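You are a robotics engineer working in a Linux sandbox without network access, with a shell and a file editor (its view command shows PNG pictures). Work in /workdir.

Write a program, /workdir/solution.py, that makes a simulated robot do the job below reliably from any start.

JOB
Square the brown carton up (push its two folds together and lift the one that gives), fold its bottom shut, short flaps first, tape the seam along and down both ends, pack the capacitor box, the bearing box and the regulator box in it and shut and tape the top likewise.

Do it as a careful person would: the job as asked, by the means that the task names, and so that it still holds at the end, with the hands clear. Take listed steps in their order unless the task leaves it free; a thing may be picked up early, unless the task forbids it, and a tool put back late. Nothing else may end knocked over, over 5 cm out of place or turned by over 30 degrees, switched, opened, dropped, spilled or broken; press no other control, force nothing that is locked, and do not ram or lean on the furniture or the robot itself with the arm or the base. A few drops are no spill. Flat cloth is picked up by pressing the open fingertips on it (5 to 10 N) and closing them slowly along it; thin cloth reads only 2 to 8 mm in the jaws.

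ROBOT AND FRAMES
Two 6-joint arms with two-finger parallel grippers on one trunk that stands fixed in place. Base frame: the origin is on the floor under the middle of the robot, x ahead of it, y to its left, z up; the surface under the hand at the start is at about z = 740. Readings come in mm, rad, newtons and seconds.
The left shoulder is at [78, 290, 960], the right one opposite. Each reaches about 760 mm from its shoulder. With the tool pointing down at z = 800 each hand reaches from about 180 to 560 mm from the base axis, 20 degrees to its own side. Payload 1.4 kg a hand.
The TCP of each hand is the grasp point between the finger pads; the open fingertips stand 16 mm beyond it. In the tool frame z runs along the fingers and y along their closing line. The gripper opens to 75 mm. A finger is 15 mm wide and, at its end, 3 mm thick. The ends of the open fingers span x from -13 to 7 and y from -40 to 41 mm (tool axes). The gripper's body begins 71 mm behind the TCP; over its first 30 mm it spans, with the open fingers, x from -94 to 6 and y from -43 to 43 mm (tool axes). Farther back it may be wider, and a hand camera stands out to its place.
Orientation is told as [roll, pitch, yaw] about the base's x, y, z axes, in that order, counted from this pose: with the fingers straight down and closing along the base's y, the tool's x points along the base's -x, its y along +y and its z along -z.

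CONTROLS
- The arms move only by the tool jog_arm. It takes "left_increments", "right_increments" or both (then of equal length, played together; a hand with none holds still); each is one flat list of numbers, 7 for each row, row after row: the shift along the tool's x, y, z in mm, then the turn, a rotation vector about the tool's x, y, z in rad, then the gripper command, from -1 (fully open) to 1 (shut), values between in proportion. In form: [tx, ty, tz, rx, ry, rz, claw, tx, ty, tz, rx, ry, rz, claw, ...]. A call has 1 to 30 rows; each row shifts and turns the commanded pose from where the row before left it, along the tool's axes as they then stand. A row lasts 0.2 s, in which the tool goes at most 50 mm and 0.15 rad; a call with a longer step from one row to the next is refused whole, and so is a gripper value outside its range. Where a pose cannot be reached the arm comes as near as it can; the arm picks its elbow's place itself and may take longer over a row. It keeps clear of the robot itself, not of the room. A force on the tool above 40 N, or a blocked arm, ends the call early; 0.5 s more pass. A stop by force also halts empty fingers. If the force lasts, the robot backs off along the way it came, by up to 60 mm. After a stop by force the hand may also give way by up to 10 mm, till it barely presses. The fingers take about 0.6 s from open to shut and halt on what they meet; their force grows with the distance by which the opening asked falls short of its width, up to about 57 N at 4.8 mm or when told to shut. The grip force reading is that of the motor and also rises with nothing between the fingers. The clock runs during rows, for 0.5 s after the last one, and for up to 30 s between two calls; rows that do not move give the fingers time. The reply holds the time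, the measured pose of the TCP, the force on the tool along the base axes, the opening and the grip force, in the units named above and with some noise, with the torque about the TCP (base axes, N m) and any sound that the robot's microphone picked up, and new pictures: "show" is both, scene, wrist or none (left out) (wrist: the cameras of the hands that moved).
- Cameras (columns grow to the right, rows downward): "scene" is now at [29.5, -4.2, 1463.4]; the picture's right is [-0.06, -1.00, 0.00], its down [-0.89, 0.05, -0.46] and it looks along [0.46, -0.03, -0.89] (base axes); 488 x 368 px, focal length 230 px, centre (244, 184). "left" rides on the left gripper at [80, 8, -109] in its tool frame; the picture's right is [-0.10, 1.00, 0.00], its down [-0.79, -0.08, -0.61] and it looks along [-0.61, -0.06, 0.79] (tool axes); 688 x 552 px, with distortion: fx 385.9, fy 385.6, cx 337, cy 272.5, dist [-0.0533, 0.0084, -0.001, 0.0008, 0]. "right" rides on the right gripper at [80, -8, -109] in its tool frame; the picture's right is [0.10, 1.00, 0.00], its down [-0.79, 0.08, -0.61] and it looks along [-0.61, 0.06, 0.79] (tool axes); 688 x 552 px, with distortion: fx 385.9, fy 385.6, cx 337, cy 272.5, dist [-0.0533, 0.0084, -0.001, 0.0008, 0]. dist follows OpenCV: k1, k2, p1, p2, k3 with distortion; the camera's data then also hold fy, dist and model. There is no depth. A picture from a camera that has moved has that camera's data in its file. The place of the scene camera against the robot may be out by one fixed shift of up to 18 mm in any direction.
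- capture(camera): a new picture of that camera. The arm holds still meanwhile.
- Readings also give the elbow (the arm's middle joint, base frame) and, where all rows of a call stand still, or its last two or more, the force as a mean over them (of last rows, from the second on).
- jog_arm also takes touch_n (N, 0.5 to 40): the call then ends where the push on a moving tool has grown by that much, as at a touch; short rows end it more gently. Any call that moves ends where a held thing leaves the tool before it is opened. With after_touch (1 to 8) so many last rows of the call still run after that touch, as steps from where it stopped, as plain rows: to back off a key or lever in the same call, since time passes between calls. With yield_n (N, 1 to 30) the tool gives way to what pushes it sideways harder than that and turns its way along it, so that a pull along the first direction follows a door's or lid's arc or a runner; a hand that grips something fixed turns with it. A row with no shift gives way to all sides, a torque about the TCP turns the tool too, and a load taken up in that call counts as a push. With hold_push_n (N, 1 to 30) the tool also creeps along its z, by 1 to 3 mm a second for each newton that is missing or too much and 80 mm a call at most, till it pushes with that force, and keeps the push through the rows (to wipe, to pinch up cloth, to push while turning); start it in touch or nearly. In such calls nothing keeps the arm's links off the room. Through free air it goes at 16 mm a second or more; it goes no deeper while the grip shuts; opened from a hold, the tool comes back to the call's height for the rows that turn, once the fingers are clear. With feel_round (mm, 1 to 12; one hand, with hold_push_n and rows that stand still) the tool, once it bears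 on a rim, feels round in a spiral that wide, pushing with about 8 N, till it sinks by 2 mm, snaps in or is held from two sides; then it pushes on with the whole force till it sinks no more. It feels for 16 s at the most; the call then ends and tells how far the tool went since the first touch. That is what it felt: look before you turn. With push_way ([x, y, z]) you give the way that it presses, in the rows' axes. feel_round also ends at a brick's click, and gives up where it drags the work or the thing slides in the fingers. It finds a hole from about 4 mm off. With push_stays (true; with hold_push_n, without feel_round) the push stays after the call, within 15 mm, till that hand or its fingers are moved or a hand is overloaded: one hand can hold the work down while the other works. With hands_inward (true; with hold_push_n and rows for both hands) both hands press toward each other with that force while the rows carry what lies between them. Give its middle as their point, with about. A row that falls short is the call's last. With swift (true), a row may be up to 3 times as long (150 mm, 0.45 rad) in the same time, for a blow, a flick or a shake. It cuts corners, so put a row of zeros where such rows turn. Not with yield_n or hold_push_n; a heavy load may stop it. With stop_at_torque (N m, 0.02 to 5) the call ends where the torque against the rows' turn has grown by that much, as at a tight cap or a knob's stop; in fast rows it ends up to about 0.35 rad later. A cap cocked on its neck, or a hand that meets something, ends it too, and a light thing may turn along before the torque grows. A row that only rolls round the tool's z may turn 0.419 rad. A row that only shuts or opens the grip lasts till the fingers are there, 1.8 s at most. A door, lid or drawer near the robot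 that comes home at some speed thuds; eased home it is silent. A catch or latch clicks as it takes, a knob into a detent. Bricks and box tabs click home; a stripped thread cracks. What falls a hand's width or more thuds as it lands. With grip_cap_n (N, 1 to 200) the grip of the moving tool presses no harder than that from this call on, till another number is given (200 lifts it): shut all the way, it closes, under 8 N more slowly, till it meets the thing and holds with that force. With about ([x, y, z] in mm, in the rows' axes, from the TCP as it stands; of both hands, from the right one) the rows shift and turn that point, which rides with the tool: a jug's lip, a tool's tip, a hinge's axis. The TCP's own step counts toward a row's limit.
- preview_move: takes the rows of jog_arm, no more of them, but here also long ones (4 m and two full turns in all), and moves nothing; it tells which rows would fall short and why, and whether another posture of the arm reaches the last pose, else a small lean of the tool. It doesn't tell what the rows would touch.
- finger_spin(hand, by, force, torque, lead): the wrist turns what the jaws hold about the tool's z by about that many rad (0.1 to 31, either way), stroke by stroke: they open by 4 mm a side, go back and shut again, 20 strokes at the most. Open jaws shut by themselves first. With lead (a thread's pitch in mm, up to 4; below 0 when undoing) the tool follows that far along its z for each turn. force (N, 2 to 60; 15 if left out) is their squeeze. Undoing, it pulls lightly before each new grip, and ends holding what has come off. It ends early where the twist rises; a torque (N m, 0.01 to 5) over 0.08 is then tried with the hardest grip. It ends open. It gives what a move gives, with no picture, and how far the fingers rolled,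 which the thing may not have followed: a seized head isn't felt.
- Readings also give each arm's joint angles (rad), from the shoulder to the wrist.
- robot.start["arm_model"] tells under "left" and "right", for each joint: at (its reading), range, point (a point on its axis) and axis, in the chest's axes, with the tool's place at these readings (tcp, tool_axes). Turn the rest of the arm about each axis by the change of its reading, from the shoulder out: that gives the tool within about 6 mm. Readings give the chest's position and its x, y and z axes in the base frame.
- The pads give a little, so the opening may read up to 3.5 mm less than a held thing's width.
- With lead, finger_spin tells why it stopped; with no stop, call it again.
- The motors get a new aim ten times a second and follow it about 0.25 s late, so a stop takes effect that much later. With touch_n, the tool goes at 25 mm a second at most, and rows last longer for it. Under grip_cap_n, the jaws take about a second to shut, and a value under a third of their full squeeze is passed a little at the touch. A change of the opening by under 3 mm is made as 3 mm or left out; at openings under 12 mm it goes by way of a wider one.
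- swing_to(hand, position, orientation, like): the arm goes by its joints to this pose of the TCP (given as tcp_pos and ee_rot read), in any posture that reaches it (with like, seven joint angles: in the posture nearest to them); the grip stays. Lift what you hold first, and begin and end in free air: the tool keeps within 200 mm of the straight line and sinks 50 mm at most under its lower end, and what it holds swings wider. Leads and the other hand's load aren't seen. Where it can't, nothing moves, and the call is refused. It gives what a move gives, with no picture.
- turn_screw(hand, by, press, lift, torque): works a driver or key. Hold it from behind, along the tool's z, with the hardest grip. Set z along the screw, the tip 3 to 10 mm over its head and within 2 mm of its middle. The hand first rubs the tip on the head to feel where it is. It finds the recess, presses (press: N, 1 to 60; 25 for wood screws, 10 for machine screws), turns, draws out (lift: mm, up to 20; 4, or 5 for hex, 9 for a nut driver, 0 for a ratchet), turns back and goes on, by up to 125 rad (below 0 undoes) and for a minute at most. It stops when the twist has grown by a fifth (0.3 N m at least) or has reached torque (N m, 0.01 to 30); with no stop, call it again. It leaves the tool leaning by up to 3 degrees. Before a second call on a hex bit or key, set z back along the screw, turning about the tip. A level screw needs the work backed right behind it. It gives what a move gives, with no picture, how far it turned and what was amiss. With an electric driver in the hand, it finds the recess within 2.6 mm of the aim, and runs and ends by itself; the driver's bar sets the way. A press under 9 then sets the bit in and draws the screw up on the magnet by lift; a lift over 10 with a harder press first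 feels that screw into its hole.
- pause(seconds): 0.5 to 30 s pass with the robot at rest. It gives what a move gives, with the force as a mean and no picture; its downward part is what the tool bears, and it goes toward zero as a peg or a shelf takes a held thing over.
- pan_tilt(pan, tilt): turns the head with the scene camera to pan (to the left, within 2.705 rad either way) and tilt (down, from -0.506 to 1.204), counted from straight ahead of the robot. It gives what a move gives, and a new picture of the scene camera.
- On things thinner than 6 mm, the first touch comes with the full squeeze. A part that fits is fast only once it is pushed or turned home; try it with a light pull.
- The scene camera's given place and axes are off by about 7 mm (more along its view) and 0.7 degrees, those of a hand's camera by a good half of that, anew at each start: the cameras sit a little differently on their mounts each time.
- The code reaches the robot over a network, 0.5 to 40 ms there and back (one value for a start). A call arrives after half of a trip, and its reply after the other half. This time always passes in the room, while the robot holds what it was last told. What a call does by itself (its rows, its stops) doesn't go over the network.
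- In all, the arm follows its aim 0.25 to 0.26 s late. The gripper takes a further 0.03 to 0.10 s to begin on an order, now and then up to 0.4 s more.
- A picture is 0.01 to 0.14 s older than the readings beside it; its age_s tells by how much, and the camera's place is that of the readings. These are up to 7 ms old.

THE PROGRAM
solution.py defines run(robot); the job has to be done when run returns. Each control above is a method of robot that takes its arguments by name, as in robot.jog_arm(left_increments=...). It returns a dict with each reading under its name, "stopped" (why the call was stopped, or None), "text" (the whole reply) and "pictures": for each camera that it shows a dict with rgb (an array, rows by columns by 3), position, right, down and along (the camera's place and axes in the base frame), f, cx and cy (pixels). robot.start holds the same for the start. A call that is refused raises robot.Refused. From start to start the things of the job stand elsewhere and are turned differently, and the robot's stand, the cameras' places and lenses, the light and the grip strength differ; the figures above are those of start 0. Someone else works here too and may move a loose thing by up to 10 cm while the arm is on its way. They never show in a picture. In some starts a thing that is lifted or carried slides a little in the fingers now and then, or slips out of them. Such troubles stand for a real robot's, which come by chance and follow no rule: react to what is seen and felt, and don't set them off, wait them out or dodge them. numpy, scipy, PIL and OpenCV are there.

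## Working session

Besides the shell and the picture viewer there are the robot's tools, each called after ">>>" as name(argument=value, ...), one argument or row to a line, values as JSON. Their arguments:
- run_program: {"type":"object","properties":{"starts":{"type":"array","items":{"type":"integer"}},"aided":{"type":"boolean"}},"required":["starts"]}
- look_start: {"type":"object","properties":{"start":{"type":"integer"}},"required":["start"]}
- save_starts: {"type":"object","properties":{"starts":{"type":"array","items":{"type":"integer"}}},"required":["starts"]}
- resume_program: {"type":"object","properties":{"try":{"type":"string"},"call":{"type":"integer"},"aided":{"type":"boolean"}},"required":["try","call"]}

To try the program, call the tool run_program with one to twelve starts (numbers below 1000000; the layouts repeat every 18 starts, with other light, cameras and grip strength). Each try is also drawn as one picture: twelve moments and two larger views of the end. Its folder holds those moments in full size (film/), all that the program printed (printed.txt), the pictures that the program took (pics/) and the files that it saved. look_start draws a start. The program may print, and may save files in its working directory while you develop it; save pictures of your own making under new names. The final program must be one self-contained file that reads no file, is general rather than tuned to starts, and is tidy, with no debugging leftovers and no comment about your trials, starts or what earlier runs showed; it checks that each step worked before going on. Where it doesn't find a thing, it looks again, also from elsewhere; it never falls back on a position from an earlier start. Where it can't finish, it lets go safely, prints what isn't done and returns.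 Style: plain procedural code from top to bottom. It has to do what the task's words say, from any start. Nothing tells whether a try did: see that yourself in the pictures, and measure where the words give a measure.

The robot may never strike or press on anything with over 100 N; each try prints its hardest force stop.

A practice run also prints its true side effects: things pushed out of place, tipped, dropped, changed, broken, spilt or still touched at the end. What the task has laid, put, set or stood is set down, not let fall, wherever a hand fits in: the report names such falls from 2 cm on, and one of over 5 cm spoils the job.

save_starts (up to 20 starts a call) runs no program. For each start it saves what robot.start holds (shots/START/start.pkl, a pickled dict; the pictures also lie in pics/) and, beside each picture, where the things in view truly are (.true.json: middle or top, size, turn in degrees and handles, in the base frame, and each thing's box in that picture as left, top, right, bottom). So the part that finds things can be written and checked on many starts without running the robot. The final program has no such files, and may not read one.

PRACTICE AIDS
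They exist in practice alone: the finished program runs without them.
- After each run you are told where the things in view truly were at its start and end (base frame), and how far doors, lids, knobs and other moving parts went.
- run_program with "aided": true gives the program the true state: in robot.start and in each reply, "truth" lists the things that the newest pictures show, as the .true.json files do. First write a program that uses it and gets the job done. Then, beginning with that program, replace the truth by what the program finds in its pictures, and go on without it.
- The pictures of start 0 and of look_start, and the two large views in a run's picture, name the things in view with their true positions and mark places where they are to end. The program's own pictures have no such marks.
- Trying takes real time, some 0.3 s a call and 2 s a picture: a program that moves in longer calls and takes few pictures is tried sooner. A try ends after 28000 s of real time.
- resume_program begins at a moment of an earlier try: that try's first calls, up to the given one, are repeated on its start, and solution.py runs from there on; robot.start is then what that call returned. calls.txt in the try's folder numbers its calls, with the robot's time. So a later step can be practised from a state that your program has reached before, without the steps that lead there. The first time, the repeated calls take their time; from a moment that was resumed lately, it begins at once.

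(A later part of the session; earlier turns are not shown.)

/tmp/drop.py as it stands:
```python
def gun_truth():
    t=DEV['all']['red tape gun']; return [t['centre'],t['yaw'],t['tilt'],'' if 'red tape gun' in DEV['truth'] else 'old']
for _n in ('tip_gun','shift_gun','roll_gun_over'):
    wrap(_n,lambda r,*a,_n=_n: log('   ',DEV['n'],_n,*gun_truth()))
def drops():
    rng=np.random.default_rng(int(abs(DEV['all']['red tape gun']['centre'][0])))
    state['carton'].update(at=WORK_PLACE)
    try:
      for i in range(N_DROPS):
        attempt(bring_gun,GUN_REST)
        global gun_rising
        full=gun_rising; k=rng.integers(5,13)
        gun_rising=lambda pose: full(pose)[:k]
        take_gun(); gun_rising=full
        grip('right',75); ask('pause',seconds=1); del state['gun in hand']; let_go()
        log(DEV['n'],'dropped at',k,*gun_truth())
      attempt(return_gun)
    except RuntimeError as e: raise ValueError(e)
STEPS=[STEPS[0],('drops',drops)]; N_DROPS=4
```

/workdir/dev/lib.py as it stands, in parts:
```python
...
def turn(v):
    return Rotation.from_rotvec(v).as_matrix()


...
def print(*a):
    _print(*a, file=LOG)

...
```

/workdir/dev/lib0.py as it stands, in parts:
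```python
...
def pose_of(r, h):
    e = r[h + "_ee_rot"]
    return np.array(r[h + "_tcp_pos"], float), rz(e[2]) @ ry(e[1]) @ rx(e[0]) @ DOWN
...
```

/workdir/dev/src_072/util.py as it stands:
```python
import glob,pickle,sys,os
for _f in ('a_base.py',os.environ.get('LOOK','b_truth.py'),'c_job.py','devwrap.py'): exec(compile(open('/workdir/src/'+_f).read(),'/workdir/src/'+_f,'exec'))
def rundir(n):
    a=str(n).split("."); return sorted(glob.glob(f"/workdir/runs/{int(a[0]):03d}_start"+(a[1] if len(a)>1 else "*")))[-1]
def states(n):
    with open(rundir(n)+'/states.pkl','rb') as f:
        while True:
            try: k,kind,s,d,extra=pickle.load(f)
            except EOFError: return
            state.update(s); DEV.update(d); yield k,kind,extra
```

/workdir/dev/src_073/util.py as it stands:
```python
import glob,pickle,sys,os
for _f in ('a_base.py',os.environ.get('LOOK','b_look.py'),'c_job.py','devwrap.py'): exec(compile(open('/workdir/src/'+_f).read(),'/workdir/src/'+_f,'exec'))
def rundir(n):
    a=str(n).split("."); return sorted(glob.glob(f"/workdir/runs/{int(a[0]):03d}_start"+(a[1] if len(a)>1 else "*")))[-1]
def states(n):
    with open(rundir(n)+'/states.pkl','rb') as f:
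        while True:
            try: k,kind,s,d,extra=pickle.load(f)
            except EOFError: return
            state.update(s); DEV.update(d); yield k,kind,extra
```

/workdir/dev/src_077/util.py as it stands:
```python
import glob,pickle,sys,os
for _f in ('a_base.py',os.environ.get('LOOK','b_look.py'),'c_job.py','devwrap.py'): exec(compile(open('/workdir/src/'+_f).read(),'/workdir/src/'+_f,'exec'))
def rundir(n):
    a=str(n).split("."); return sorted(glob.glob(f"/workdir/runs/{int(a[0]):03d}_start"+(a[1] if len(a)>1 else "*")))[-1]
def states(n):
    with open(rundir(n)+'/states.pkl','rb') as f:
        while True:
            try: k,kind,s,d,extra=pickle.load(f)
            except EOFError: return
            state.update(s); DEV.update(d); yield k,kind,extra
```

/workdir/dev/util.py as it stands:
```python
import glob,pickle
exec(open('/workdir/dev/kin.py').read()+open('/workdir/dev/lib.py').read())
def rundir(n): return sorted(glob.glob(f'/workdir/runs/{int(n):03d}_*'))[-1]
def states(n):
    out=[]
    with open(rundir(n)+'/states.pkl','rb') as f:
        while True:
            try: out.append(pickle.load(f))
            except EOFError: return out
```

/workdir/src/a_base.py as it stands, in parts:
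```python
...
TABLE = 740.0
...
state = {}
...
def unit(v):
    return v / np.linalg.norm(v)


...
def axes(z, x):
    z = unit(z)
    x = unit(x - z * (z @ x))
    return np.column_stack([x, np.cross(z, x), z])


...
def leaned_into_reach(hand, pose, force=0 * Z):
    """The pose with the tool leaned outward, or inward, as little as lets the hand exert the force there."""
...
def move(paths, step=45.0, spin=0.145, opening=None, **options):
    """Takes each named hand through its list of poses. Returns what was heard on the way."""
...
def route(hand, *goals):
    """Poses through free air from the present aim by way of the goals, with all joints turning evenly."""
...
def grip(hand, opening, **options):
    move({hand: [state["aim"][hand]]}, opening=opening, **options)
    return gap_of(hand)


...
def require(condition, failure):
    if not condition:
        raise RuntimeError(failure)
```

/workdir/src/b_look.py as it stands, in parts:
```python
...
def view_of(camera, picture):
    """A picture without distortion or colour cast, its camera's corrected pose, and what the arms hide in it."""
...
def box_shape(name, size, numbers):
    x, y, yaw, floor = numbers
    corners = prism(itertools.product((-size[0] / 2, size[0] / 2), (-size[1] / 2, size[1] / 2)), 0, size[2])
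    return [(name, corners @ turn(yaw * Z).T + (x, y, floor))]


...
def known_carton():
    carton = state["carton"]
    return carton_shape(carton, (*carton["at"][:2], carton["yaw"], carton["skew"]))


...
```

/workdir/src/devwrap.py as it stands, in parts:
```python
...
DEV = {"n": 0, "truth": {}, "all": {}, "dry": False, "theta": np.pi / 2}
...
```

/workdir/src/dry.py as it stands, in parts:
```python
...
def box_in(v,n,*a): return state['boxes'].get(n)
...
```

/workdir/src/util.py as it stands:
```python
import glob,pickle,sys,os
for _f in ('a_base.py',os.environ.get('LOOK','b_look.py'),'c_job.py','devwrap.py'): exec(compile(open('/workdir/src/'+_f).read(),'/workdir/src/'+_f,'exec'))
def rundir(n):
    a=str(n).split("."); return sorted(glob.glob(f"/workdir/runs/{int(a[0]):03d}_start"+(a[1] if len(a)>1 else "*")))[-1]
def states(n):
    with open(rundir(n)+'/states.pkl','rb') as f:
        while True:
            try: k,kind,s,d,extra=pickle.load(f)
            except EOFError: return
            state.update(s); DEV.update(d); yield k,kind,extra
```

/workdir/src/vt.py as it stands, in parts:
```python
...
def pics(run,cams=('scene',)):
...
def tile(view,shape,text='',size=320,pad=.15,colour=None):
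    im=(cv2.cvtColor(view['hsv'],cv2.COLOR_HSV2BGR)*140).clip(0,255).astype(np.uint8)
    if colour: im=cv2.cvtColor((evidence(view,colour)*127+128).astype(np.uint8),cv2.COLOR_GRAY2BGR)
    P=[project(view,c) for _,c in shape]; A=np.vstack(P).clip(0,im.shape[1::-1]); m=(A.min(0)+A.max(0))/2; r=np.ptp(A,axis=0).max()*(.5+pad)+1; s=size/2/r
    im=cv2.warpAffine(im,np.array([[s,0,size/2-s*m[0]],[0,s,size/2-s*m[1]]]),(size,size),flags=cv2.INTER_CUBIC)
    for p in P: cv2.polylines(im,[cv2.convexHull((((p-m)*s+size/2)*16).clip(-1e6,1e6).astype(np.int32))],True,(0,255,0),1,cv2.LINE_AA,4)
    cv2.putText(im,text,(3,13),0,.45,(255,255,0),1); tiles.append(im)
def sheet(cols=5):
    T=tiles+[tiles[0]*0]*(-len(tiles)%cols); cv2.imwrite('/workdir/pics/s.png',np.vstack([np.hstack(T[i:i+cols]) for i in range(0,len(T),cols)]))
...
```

```bash
cd /workdir; ./l 090 | cut -c1-200
```

```text
#### 090_start1
 0 == find the things t=0 real=0 | w=2 [448 -226 746] yaw -88
 13 == drops t=14 real=16 | w=2 [448 -226 747] yaw -88
 16 offset tape gun right [11 -10 3] [0 -3 -0] 0.84 [448 -226]
 22 shift_gun [391.0, -548.0, 769.0] 32.0 0 
 26 offset tape gun right [10 -20 5] [-5 -6 -1] 0.71 [448 -226]
 29 gun held [-10 -11 4]
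41 dropped at 6 [518.0, -515.0, 771.0] 102.0 3 
 44 offset tape gun right [12 -8 3] [1 -10 -2] 0.93 [447 -224]
 50 shift_gun [390.0, -545.0, 769.0] 35.0 0 
 54 offset tape gun right [9 -20 8] [-5 -7 -1] 0.7 [447 -224]
 57 gun held [-11 -10 5]
69 dropped at 9 [516.0, -574.0, 789.0] 129.0 90 
 73 tip_gun [545.0, -550.0, 789.0] 116.0 90 
 77 tip_gun [576.0, -538.0, 789.0] 105.0 90 
 81 tip_gun [611.0, -530.0, 789.0] 93.0 90 
 85 tip_gun [554.0, -534.0, 789.0] 117.0 90 
 89 tip_gun [672.0, -488.0, 769.0] 92.0 0 old
 92 offset tape gun right [9 -4 12] [-2 -9 -3] 0.93 [447 -186]
 94 !! the tape gun's handle was missed | w=2 [447 -186 747] yaw -99
 106 offset tape gun right [7 -3 13] [-2 -10 -3] 0.94 [447 -186]
 108 !! the tape gun's handle was missed | w=2 [447 -186 747] yaw -99
 120 offset tape gun right [7 -7 15] [1 -9 0] 0.93 [447 -186]
 122 !! the tape gun's handle was missed | w=2 [447 -186 747] yaw -99
drops:1776 < attempt:1554 ValueError(RuntimeError("the tape gun's handle was missed"))
 122 failed | w=2 [447 -186 747] yaw -99
#### 090_start11
 0 == find the things t=0 real=0 | w=2 [343 -218 746] yaw -88
 13 == drops t=13 real=17 | w=2 [343 -218 747] yaw -88
 16 offset tape gun right [8 -4 -6] [1 2 6] 0.7 [343 -218]
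 22 shift_gun [398.0, -559.0, 769.0] 24.0 0 
 26 offset tape gun right [0 6 -12] [-2 -1 5] 0.76 [343 -218]
 29 gun held [3 8 -8]
42 dropped at 10 [485.0, -546.0, 789.0] 121.0 90 
 46 tip_gun [594.0, -487.0, 769.0] 107.0 0 
 49 offset tape gun right [-9 -4 -6] [1 -6 1] 0.96 [325 -100]
 51 !! the tape gun's handle was missed | w=2 [325 -100 746] yaw -64
 63 offset tape gun right [-7 -5 -7] [1 -6 1] 0.96 [325 -100]
 69 shift_gun [451.0, -569.0, 769.0] -6.0 0 
 72 offset tape gun right [6 -4 -7] [-0 2 5] 0.72 [325 -100]
 78 shift_gun [382.0, -552.0, 769.0] 25.0 0 
 82 offset tape gun right [2 6 -12] [-1 1 5] 0.75 [325 -100]
 85 gun held [4 8 -8]
97 dropped at 7 [406.0, -477.0, 827.0] 101.0 90 
 101 tip_gun [399.0, -557.0, 789.0] 61.0 90 
 105 tip_gun [489.0, -611.0, 769.0] 41.0 0 
 108 offset tape gun right [-5 6 -8] [-4 -4 4] 0.83 [325 -100]
 114 shift_gun [380.0, -546.0, 769.0] 27.0 0 
 118 offset tape gun right [0 6 -12] [-2 0 6] 0.75 [325 -100]
 121 gun held [3 9 -9]
133 dropped at 7 [396.0, -467.0, 827.0] 98.0 90 
 137 tip_gun [387.0, -550.0, 789.0] 62.0 90 
 141 tip_gun [478.0, -602.0, 769.0] 41.0 0 
 144 offset tape gun right [-1 8 -9] [-4 -1 4] 0.83 [325 -100]
 150 shift_gun [386.0, -549.0, 769.0] 26.0 0 
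 154 offset tape gun right [-1 5 -12] [-2 -1 5] 0.75 [325 -100]
 157 gun held [4 9 -9]
170 dropped at 12 [449.0, -510.0, 789.0] 105.0 90 
 174 tip_gun [573.0, -485.0, 769.0] 89.0 0 
 177 offset tape gun right [5 2 -6] [-2 -3 3] 0.4 [325 -100]
 177 !! the tape gun was moved | w=2 [325 -100 746] yaw -64
 189 offset tape gun right [5 2 -6] [-2 -3 3] 0.4 [325 -100]
 195 shift_gun [399.0, -573.0, 769.0] -1.0 0 
 198 offset tape gun right [6 -3 -7] [0 2 5] 0.71 [325 -100]
 204 shift_gun [362.0, -552.0, 769.0] -2.0 0 
 205 == end t=302 real=364 | w=2 [325 -100 746] yaw -64
#### 090_start15
 0 == find the things t=0 real=0 | w=2 [356 -70 746] yaw -85
 v carton 12 [-15 3 -1 5]
 13 == drops t=14 real=17 | w=2 [356 -70 746] yaw -85
 16 offset tape gun right [5 4 -4] [1 -5 5] 0.97 [356 -70]
 22 shift_gun [397.0, -548.0, 769.0] 26.0 0 
 26 offset tape gun right [8 2 5] [-1 -6 7] 0.61 [356 -70]
 29 gun held [-1 -1 5]
41 dropped at 7 [415.0, -485.0, 827.0] 109.0 90 
 45 tip_gun [419.0, -567.0, 789.0] 62.0 90 
 49 tip_gun [504.0, -617.0, 769.0] 37.0 0 
 52 offset tape gun right [4 5 -0] [-1 -6 6] 0.94 [357 -70]
 58 shift_gun [391.0, -538.0, 769.0] 25.0 0 
 62 offset tape gun right [7 3 6] [-2 -6 6] 0.6 [356 -70]
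 65 gun held [-1 -1 5]
77 dropped at 7 [429.0, -481.0, 827.0] 125.0 90 
 81 tip_gun [461.0, -559.0, 789.0] 77.0 90 
 85 tip_gun [581.0, -599.0, 769.0] 56.0 0 old
 88 offset tape gun right [2 4 -2] [-5 -4 5] 0.96 [356 -70]
 94 shift_gun [383.0, -542.0, 769.0] 26.0 0 
 98 offset tape gun right [7 3 6] [-2 -6 7] 0.6 [356 -70]
 101 gun held [-2 -0 5]
114 dropped at 10 [516.0, -500.0, 789.0] 150.0 90 
 118 tip_gun [575.0, -400.0, 769.0] 132.0 0 
 121 offset tape gun right [3 -6 -2] [-0 -6 3] 0.96 [356 -70]
 127 shift_gun [382.0, -564.0, 769.0] 27.0 0 
 131 offset tape gun right [8 2 5] [-1 -5 7] 0.6 [357 -70]
 134 gun held [-2 -0 4]
146 dropped at 8 [433.0, -486.0, 827.0] 110.0 90 
 150 tip_gun [440.0, -570.0, 789.0] 64.0 90 
 154 tip_gun [542.0, -629.0, 769.0] 45.0 0 
 157 offset tape gun right [5 8 -1] [-5 -3 4] 0.96 [356 -70]
 163 shift_gun [506.0, -489.0, 769.0] 26.0 0 
 164 == end t=249 real=293 | w=2 [356 -70 746] yaw -85
#### 090_start4
 0 == find the things t=0 real=0 | w=2 [440 -250 746] yaw -90
 13 == drops t=13 real=16 | w=2 [440 -250 747] yaw -90
 16 offset tape gun right [10 -2 -2] [0 -1 0] 0.74 [440 -250]
 ## 20 ["right hand out of reach, approached as far as the arm can: row 1 (row 1: the arm can't take that pose from this posture; short by 0.0 mm and 0.052 rad)"]
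 23 shift_gun [390.0, -541.0, 769.0] 31.0 0 
 27 offset tape gun right [0 1 -3] [1 -1 -1] 0.63 [440 -250]
 30 gun held [-5 -8 -2]
43 dropped at 8 [479.0, -592.0, 789.0] 118.0 90 
 47 tip_gun [489.0, -586.0, 789.0] 117.0 90 
 51 tip_gun [526.0, -568.0, 789.0] 106.0 90 
 55 tip_gun [564.0, -557.0, 789.0] 95.0 90 
 59 tip_gun [581.0, -554.0, 789.0] 91.0 90 
 63 tip_gun [599.0, -554.0, 789.0] 87.0 90 
 67 tip_gun [550.0, -554.0, 789.0] 104.0 90 
 71 tip_gun [592.0, -543.0, 789.0] 93.0 90 
 75 tip_gun [683.0, -540.0, 769.0] 92.0 0 old
 78 offset tape gun right [3 -6 -5] [0 -4 -1] 0.96 [440 -250]
 84 shift_gun [414.0, -556.0, 769.0] 20.0 0 
 84 !! the tape gun does not come to its place | w=2 [440 -250 747] yaw -90
 96 offset tape gun right [4 2 -7] [0 0 -1] 0.93 [440 -250]
 102 shift_gun [387.0, -532.0, 769.0] 31.0 0 
 106 offset tape gun right [0 -1 -3] [0 -2 -0] 0.63 [440 -250]
 109 gun held [-5 -8 -2]
121 dropped at 5 [465.0, -537.0, 771.0] 75.0 3 
 124 offset tape gun right [0 3 -12] [-3 -5 -3] 0.9 [440 -249]
 130 shift_gun [373.0, -535.0, 769.0] 33.0 0 
 134 offset tape gun right [1 -1 -3] [1 -1 -0] 0.62 [440 -249]
 137 gun held [-6 -8 -3]
150 dropped at 12 [481.0, -529.0, 789.0] 136.0 90 
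 154 tip_gun [541.0, -469.0, 772.0] 112.0 9 
 157 offset tape gun right [-5 -6 -6] [0 -12 -5] 0.95 [438 -162]
 163 shift_gun [369.0, -550.0, 769.0] 34.0 0 
 167 offset tape gun right [1 1 -3] [0 -1 -0] 0.62 [438 -162]
 170 gun held [-6 -7 -2]
 ## 171 ['stopped in row 6 (right hand): the held thing left the tool; the commanded pose is now the measured one']
drops:1776 < attempt:1554 ValueError(RuntimeError('what was held slipped out of the fingers'))
 171 failed | w=2 [438 -162 747] yaw -94
#### 090_start8
 0 == find the things t=0 real=0 | w=2 [522 -266 746] yaw -103
 13 == drops t=13 real=17 | w=2 [522 -267 746] yaw -103
 16 offset tape gun right [-1 6 -3] [-2 -6 -0] 0.82 [522 -267]
 22 shift_gun [380.0, -546.0, 769.0] 30.0 0 
 26 offset tape gun right [5 1 -3] [-0 -1 -1] 0.68 [522 -267]
 29 gun held [11 -1 -4]
41 dropped at 7 [448.0, -606.0, 789.0] 108.0 90 
 45 tip_gun [532.0, -583.0, 772.0] 78.0 8 
 48 offset tape gun right [-6 -0 -7] [0 -11 -4] 0.92 [522 -266]
 54 shift_gun [413.0, -573.0, 769.0] 12.0 0 
 57 offset tape gun right [7 8 -2] [4 2 0] 0.75 [522 -265]
 63 shift_gun [386.0, -544.0, 769.0] 31.0 0 
 67 offset tape gun right [5 2 -3] [0 -1 -2] 0.67 [522 -265]
 70 gun held [10 -2 -5]
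83 dropped at 10 [471.0, -558.0, 789.0] 128.0 90 
 87 tip_gun [537.0, -514.0, 772.0] 106.0 4 
 90 offset tape gun right [-0 2 -9] [6 -6 -3] 0.93 [529 -226]
 96 shift_gun [408.0, -573.0, 769.0] 14.0 0 
 99 offset tape gun right [5 4 -7] [0 1 -2] 0.93 [529 -225]
 105 shift_gun [388.0, -546.0, 769.0] 30.0 0 
 109 offset tape gun right [5 2 -4] [0 -1 -1] 0.68 [529 -225]
 112 gun held [11 -1 -5]
124 dropped at 5 [467.0, -525.0, 771.0] 79.0 3 
 127 offset tape gun right [-1 3 -4] [5 -8 -3] 0.94 [528 -225]
 133 shift_gun [373.0, -556.0, 769.0] 32.0 0 
 137 offset tape gun right [6 1 -2] [1 -0 -2] 0.67 [528 -225]
 140 gun held [11 -2 -4]
152 dropped at 8 [497.0, -549.0, 789.0] 129.0 90 
 156 tip_gun [519.0, -532.0, 789.0] 123.0 90 
 160 tip_gun [548.0, -515.0, 789.0] 113.0 90 
 164 tip_gun [570.0, -502.0, 789.0] 108.0 90 
 168 tip_gun [699.0, -470.0, 769.0] 88.0 0 old
 171 offset tape gun right [1 3 -10] [2 -8 -2] 0.96 [535 -208]
 173 !! the tape gun's handle was missed | w=2 [535 -208 747] yaw -126
 185 offset tape gun right [4 3 -9] [2 -7 -1] 0.96 [535 -208]
 187 !! the tape gun's handle was missed | w=2 [535 -208 747] yaw -126
 199 offset tape gun right [1 5 -5] [3 1 -1] 0.19 [535 -208]
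 199 !! the tape gun was moved | w=2 [535 -208 747] yaw -126
drops:1776 < attempt:1554 ValueError(RuntimeError('the tape gun was moved'))
 199 failed | w=2 [535 -208 747] yaw -126
```

```bash
cd /workdir/src; cat /tmp/g.py; python3 /tmp/g.py 90.1 90-94; python3 /tmp/g.py 90.8 169-173;  python3 /tmp/g.py 90.11 47-51; python3 /tmp/g.py 90.4 43-55
```

```text
exec(open('/workdir/src/util.py').read())
a,b=map(int,sys.argv[2].split('-'))
for k,kind,extra in states(sys.argv[1]):
    if a<=k<=b and kind=='jog_arm':
        t=DEV['all'].get('red tape gun'); p,R=pose_of('right'); r=state['reading']
        print(k,'gun',t['centre'],t['yaw'],t.get('tilt',''),'tip',p.round(),'rel',((p-t['centre'])@turn(rad(t['yaw'])*Z)).round(),'z',R[:,2].round(1),'F',np.round(r['right_ft_force']),'gap',gap_of('right'))
91 gun [672.0, -488.0, 769.0] 92.0 0 tip [ 692. -581.  849.] rel [-94. -17.  80.] z [ 0.7 -0.3 -0.6] F [ 1. -1.  2.] gap 61.9
93 gun [672.0, -488.0, 769.0] 92.0 0 tip [ 699. -586.  785.] rel [-98. -24.  16.] z [ 0.7 -0.3 -0.6] F [-4.  3.  2.] gap 61.9
94 gun [674.0, -487.0, 769.0] 94.0 0 tip [ 700. -585.  784.] rel [-99. -19.  15.] z [ 0.7 -0.3 -0.6] F [ 1. -2.  3.] gap 38.2
170 gun [699.0, -470.0, 769.0] 88.0 0 tip [ 722. -561.  845.] rel [-90. -26.  76.] z [ 0.7 -0.3 -0.6] F [-6.  4.  1.] gap 61.9
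172 gun [699.0, -470.0, 769.0] 88.0 0 tip [ 725. -557.  763.] rel [-86. -29.  -6.] z [ 0.7 -0.3 -0.6] F [-7.  3.  3.] gap 61.9
173 gun [700.0, -470.0, 770.0] 90.0 2 tip [ 727. -558.  764.] rel [-88. -27.  -6.] z [ 0.7 -0.3 -0.6] F [-2.  1.  3.] gap 39.2
48 gun [594.0, -487.0, 769.0] 107.0 0 tip [ 643. -564.  840.] rel [-88. -25.  71.] z [ 0.6 -0.3 -0.8] F [-4.  3.  1.] gap 62.2
50 gun [594.0, -487.0, 769.0] 107.0 0 tip [ 635. -565.  759.] rel [-87. -17. -10.] z [ 0.6 -0.3 -0.8] F [0. 1. 3.] gap 62.2
51 gun [593.0, -487.0, 769.0] 106.0 0 tip [ 637. -565.  761.] rel [-87. -21.  -8.] z [ 0.6 -0.3 -0.8] F [-3.  2.  2.] gap 36.2
45 gun [479.0, -592.0, 789.0] 118.0 90 tip [ 407. -597.  836.] rel [30. 66. 47.] z [-0. -0. -1.] F [-4.  4. -1.] gap 0.0
46 gun [489.0, -586.0, 789.0] 117.0 90 tip [ 462. -567.  938.] rel [ 30.  15. 149.] z [ 0.2 -0.1 -1. ] F [ 1.  0. -0.] gap 0.0
47 gun [489.0, -586.0, 789.0] 117.0 90 tip [ 216. -526. 1001.] rel [177. 216. 212.] z [ 0.2 -0.2 -1. ] F [ 1. -2.  2.] gap 0.0
49 gun [489.0, -586.0, 789.0] 117.0 90 tip [ 415. -591.  835.] rel [29. 68. 46.] z [ 0. -0. -1.] F [ 2. -3.  0.] gap 0.0
50 gun [526.0, -568.0, 789.0] 106.0 90 tip [ 472. -561.  936.] rel [ 22.  50. 147.] z [ 0.2 -0.1 -1. ] F [-3.  2. -2.] gap 0.0
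51 gun [526.0, -568.0, 789.0] 106.0 90 tip [ 218. -525. 1001.] rel [126. 284. 212.] z [ 0.2 -0.2 -1. ] F [ 1. -2.  2.] gap 0.0
53 gun [526.0, -568.0, 789.0] 106.0 90 tip [ 453. -557.  837.] rel [31. 67. 48.] z [ 0.1 -0.  -1. ] F [-4.  2.  0.] gap 0.0
54 gun [564.0, -557.0, 789.0] 95.0 90 tip [ 513. -539.  935.] rel [ 22.  50. 146.] z [ 0.3 -0.2 -0.9] F [ 5. -2.  1.] gap 0.0
55 gun [564.0, -557.0, 789.0] 95.0 90 tip [ 218. -527.  999.] rel [ 60. 342. 210.] z [ 0.2 -0.2 -1. ] F [ 2. -2.  2.] gap 0.0
```

```bash
cd /workdir/src; ./sub a_base.py <<'E'
def take_hold(hand, thing, width, force=200):
    require(abs(grip(hand, 0, grip_cap_n=force) - width) < min(0.75 * width, 8), f"the {thing} was missed")
===>
def take_hold(hand, thing, width, force=200, leeway=8):
    require(abs(grip(hand, 0, grip_cap_n=force) - width) < min(0.75 * width, leeway), f"the {thing} was missed")
E
./sub c_job.py <<'E'
    take_hold("right", "tape gun's handle", 27)
===>
    take_hold("right", "tape gun's handle", 31, leeway=12)
=====
    way, R = max((-G[:, 2], G[:, 2]), key=room), axes(-Z, (60, -300, 0) - hub)
    over, beside, through, clear = (leaned_into_reach("right", (hub + reach * way + height * Z, R))
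                                    for reach, height in ((-70, 150), (-60, 38), (30, 45), (0, 150)))
    move({"right": route("right", over) + [beside]}, opening=0)
    move({"right": [through, clear]}, step=15)
===>
    # The fingertip leads and rises as it pushes; pressing down, it would only slide the gun.
    way, out = max((-G[:, 2], G[:, 2]), key=room), unit((hub - (60, -300, 0)) * (1, 1, 0))
    over, beside, *nudge = (leaned_into_reach("right", (hub + reach * way + height * Z, axes(0.6 * way + 0.4 * out - Z, -out)))
                            for reach, height in ((-70, 150), (-60, 28), (-28, 30), (35, 62), (0, 150)))
    move({"right": route("right", over) + [beside]}, opening=0)
    move({"right": nudge}, step=15)
E
EXTRA=/tmp/drop.py NODRY=1 ./mk; python3 -c "import ast;ast.parse(open('/workdir/solution.py').read())"
```

```text
(no output)
```

>>> run_program(
  starts=[1,4,8],
  aided=true,
)

```text
start 1: the program ran to its end; ended at 291 s after 176 calls; force stops 0; side effects: none; picture: runs/091_start1/film.png
truly, at the start (base frame, mm): brown carton middle [445.0, -152.0, 742.0], turned -88.0 degrees; capacitor box middle [353.0, 257.0, 758.0], turned 151.0 degrees; brown carton inside top [401.0, -153.0, 818.0], turned -88.0 degrees; bearing box middle [486.0, 185.0, 754.0], turned -122.0 degrees; regulator box middle [378.0, 42.0, 762.0], turned 155.0 degrees; brown carton left bottom flap middle [359.0, -119.0, 748.0], turned to 0.0 degrees (shut 90.0, open 0.0); brown carton front bottom flap middle [356.0, -155.0, 742.0], turned to 0.0 degrees (shut 90.0, open 0.0); brown carton back bottom flap middle [361.0, -304.0, 751.0], turned to 0.0 degrees (shut 90.0, open 0.0); brown carton left wall middle [444.0, -116.0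, 748.0], turned to 2.0 degrees (shut 90.0, open 0.0); brown carton back wall middle [450.0, -301.0, 751.0], turned to 178.0 degrees (shut 90.0, open 0.0); brown carton left top flap middle [529.0, -114.0, 748.0], turned to 0.0 degrees (shut 90.0, open 0.0); brown carton front top flap middle [534.0, -149.0, 742.0], turned to 0.0 degrees (shut 90.0, open 0.0); brown carton back top flap middle [539.0, -298.0, 751.0], turned to 0.0 degrees (shut 90.0, open 0.0); red tape gun middle [467.0, -522.0, 769.0], turned 9.0 degrees
truly, at the end (base frame, mm): capacitor box middle [353.0, 257.0, 758.0], turned 151.0 degrees; brown carton inside top [420.0, -68.0, 818.0], turned -97.0 degrees; bearing box middle [486.0, 185.0, 754.0], turned -122.0 degrees; regulator box middle [373.0, 75.0, 762.0], turned -179.0 degrees; red tape gun middle [452.0, -520.0, 769.0], turned 11.0 degrees; brown carton back bottom flap middle [359.0, -212.0, 751.0], turned to 0.3 degrees (shut 90.0, open 0.0); brown carton right wall middle [443.0, -257.0, 744.0], turned to 2.0 degrees (shut 90.0, open 0.0)
truly, parts that move: brown carton left bottom flap turns from 90 (shut) to 0 (open) degrees: 0 at the start, 0 to 0.4 on the way, 0.3 at the end; brown carton front bottom flap turns from 90 (shut) to 0 (open) degrees: 0 at the start, 0 to 0 on the way, 0 at the end; brown carton back bottom flap turns from 90 (shut) to 0 (open) degrees: 0 at the start, 0 to 0.3 on the way, 0.3 at the end; brown carton left wall turns from 90 (shut) to 0 (open) degrees: 2 at the start, 2 to 2 on the way, 2 at the end; brown carton back wall turns from 90 (shut) to 0 (open) degrees: 178 at the start, 178 to 178 on the way, 178 at the end; brown carton left top flap turns from 90 (shut) to 0 (open) degrees: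 0 at the start, 0 to 0.3 on the way, 0.3 at the end; brown carton front top flap turns from 90 (shut) to 0 (open) degrees: 0 at the start, 0 to 0 on the way, 0 at the end; brown carton back top flap turns from 90 (shut) to 0 (open) degrees: 0 at the start, 0 to 0.5 on the way, 0.4 at the end

start 4: the program ran to its end; ended at 38 s after 30 calls; force stops 0; side effects: none; picture: runs/091_start4/film.png
truly, at the start (base frame, mm): brown carton middle [440.0, -175.0, 742.0], turned -90.0 degrees; capacitor box middle [302.0, -25.0, 758.0], turned -4.0 degrees; brown carton inside top [395.0, -175.0, 818.0], turned -90.0 degrees; bearing box middle [430.0, 42.0, 754.0], turned 141.0 degrees; regulator box middle [361.0, 126.0, 762.0], turned -96.0 degrees; brown carton front bottom flap middle [351.0, -175.0, 742.0], turned to 0.0 degrees (shut 90.0, open 0.0); brown carton left bottom flap middle [355.0, -140.0, 748.0], turned to 0.0 degrees (shut 90.0, open 0.0); brown carton left wall middle [440.0, -140.0, 748.0], turned to 2.0 degrees (shut 90.0, open 0.0); brown carton back bottom flap middle [351.0, -325.0, 751.0], turned to 0.0 degrees (shut 90.0, open 0.0); brown carton back wall middle [440.0, -325.0, 751.0], turned to 178.0 degrees (shut 90.0, open 0.0); brown carton left top flap middle [525.0, -140.0, 748.0], turned to 0.0 degrees (shut 90.0, open 0.0); brown carton front top flap middle [529.0, -175.0, 742.0], turned to 0.0 degrees (shut 90.0, open 0.0); brown carton back top flap middle [529.0, -325.0, 751.0], turned to 0.0 degrees (shut 90.0, open 0.0)
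truly, at the end (base frame, mm): capacitor box middle [302.0, -25.0, 758.0], turned -4.0 degrees; brown carton inside top [395.0, -175.0, 818.0], turned -90.0 degrees; bearing box middle [430.0, 42.0, 754.0], turned 141.0 degrees; regulator box middle [361.0, 126.0, 762.0], turned -96.0 degrees; red tape gun middle [393.0, -546.0, 769.0], turned 41.0 degrees; brown carton right bottom flap middle [355.0, -360.0, 744.0], turned to -0.0 degrees (shut 90.0, open 0.0); brown carton right wall middle [440.0, -360.0, 744.0], turned to 2.0 degrees (shut 90.0, open 0.0); brown carton back bottom flap middle [351.0, -325.0, 751.0], turned to 0.0 degrees (shut 90.0, open 0.0); brown carton back wall middle [440.0, -325.0, 751.0], turned to 178.0 degrees (shut 90.0, open 0.0); brown carton back top flap middle [529.0, -325.0, 751.0], turned to 0.0 degrees (shut 90.0, open 0.0); brown carton front bottom flap middle [351.0, -175.0, 742.0], turned to 0.0 degrees (shut 90.0, open 0.0); brown carton left bottom flap middle [355.0, -140.0, 748.0], turned to 0.0 degrees (shut 90.0, open 0.0); brown carton left wall middle [440.0, -140.0, 748.0], turned to 2.0 degrees (shut 90.0, open 0.0)
truly, parts that move: brown carton front bottom flap turns from 90 (shut) to 0 (open) degrees: 0 at the start, 0 to 0 on the way, 0 at the end; brown carton left bottom flap turns from 90 (shut) to 0 (open) degrees: 0 at the start, 0 to 0 on the way, 0 at the end; brown carton left wall turns from 90 (shut) to 0 (open) degrees: 2 at the start, 2 to 2 on the way, 2 at the end; brown carton back bottom flap turns from 90 (shut) to 0 (open) degrees: 0 at the start, 0 to 0 on the way, 0 at the end; brown carton back wall turns from 90 (shut) to 0 (open) degrees: 178 at the start, 178 to 178 on the way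, 178 at the end; brown carton left top flap turns from 90 (shut) to 0 (open) degrees: 0 at the start, 0 to 0 on the way, 0 at the end; brown carton front top flap turns from 90 (shut) to 0 (open) degrees: 0 at the start, 0 to 0 on the way, 0 at the end; brown carton back top flap turns from 90 (shut) to 0 (open) degrees: 0 at the start, 0 to 0 on the way, 0 at the end

start 8: the program ran to its end; ended at 222 s after 148 calls; force stops 0; side effects: none; picture: runs/091_start8/film.png
truly, at the start (base frame, mm): brown carton middle [539.0, -193.0, 742.0], turned -103.0 degrees; capacitor box middle [351.0, -29.0, 758.0], turned 142.0 degrees; brown carton inside top [496.0, -183.0, 818.0], turned -103.0 degrees; bearing box middle [372.0, 69.0, 754.0], turned 58.0 degrees; regulator box middle [543.0, 102.0, 762.0], turned -100.0 degrees; brown carton back bottom flap middle [418.0, -319.0, 751.0], turned to 0.0 degrees (shut 90.0, open 0.0); brown carton front bottom flap middle [453.0, -173.0, 742.0], turned to 0.0 degrees (shut 90.0, open 0.0); brown carton left bottom flap middle [464.0, -140.0, 748.0], turned to 0.0 degrees (shut 90.0, open 0.0); brown carton back wall middle [505.0, -339.0, 751.0], turned to 178.0 degrees (shut 90.0, open 0.0); brown carton left wall middle [547.0, -159.0, 748.0], turned to 2.0 degrees (shut 90.0, open 0.0); brown carton back top flap middle [591.0, -360.0, 751.0], turned to 0.0 degrees (shut 90.0, open 0.0); brown carton front top flap middle [626.0, -214.0, 742.0], turned to 0.0 degrees (shut 90.0, open 0.0); brown carton left top flap middle [630.0, -179.0, 748.0], turned to 0.0 degrees (shut 90.0, open 0.0)
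truly, at the end (base frame, mm): capacitor box middle [351.0, -29.0, 758.0], turned 142.0 degrees; brown carton inside top [537.0, -89.0, 818.0], turned -118.0 degrees; bearing box middle [372.0, 69.0, 754.0], turned 58.0 degrees; regulator box middle [543.0, 102.0, 762.0], turned -100.0 degrees
truly, parts that move: brown carton back bottom flap turns from 90 (shut) to 0 (open) degrees: 0 at the start, 0 to 0.4 on the way, 0.3 at the end; brown carton front bottom flap turns from 90 (shut) to 0 (open) degrees: 0 at the start, 0 to 0.4 on the way, 0.3 at the end; brown carton left bottom flap turns from 90 (shut) to 0 (open) degrees: 0 at the start, 0 to 0.1 on the way, 0.1 at the end; brown carton back wall turns from 90 (shut) to 0 (open) degrees: 178 at the start, 178 to 178 on the way, 178 at the end; brown carton left wall turns from 90 (shut) to 0 (open) degrees: 2 at the start, 2 to 2 on the way, 2 at the end; brown carton back top flap turns from 90 (shut) to 0 (open) degrees: 0 at the start, -0.1 to 0.4 on the way, -0.1 at the end; brown carton front top flap turns from 90 (shut) to 0 (open) degrees: 0 at the start, 0 to 0 on the way, 0 at the end; brown carton left top flap turns from 90 (shut) to 0 (open) degrees: 0 at the start, -0.2 to 0 on the way, -0 at the end
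```

```bash
cd /workdir; ./l 091 | grep -v "offset\|gun held\|==" | cut -c1-160
```

```text
#### 091_start1
 22 shift_gun [389.0, -548.0, 769.0] 32.0 0 
41 dropped at 6 [515.0, -515.0, 771.0] 117.0 3 
 50 shift_gun [384.0, -548.0, 769.0] 31.0 0 
69 dropped at 9 [525.0, -565.0, 789.0] 137.0 90 
 73 tip_gun [552.0, -535.0, 789.0] 121.0 90 
 77 tip_gun [661.0, -475.0, 769.0] 105.0 0 old
 86 shift_gun [392.0, -542.0, 769.0] 32.0 0 
106 dropped at 11 [533.0, -497.0, 789.0] 144.0 90 
 110 tip_gun [557.0, -465.0, 789.0] 128.0 90 
 114 tip_gun [566.0, -457.0, 789.0] 124.0 90 
 118 tip_gun [670.0, -398.0, 769.0] 108.0 0 old
 127 shift_gun [388.0, -539.0, 769.0] 34.0 0 
146 dropped at 9 [511.0, -464.0, 789.0] 154.0 90 
 150 tip_gun [529.0, -431.0, 789.0] 139.0 90 
 154 tip_gun [538.0, -421.0, 789.0] 135.0 90 
 158 tip_gun [541.0, -419.0, 789.0] 133.0 90 
 162 tip_gun [546.0, -414.0, 789.0] 129.0 90 
 166 tip_gun [600.0, -367.0, 773.0] 98.0 5 old
 175 shift_gun [452.0, -520.0, 769.0] 11.0 0 
#### 091_start4
 22 shift_gun [389.0, -540.0, 769.0] 30.0 0 
 ## 30 ['stopped in row 9 (right hand): the held thing left the tool; the commanded pose is now the measured one']
drops:1777 < attempt:1555 ValueError(RuntimeError('what was held slipped out of the fingers'))
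 30 failed | w=2 [440 -250 746] yaw -90
#### 091_start8
 22 shift_gun [386.0, -544.0, 769.0] 31.0 0 
41 dropped at 7 [453.0, -595.0, 789.0] 111.0 90 
 45 tip_gun [529.0, -570.0, 771.0] 88.0 3 
 54 shift_gun [377.0, -561.0, 769.0] 26.0 0 
74 dropped at 10 [468.0, -533.0, 789.0] 132.0 90 
 78 tip_gun [549.0, -478.0, 773.0] 109.0 6 
 87 shift_gun [399.0, -550.0, 769.0] 18.0 0 
106 dropped at 5 [466.0, -527.0, 771.0] 79.0 3 
 115 shift_gun [372.0, -557.0, 769.0] 33.0 0 
134 dropped at 8 [398.0, -484.0, 827.0] 107.0 90 
 138 tip_gun [518.0, -438.0, 769.0] 162.0 0 
 147 shift_gun [559.0, -638.0, 769.0] 42.0 0 old
```

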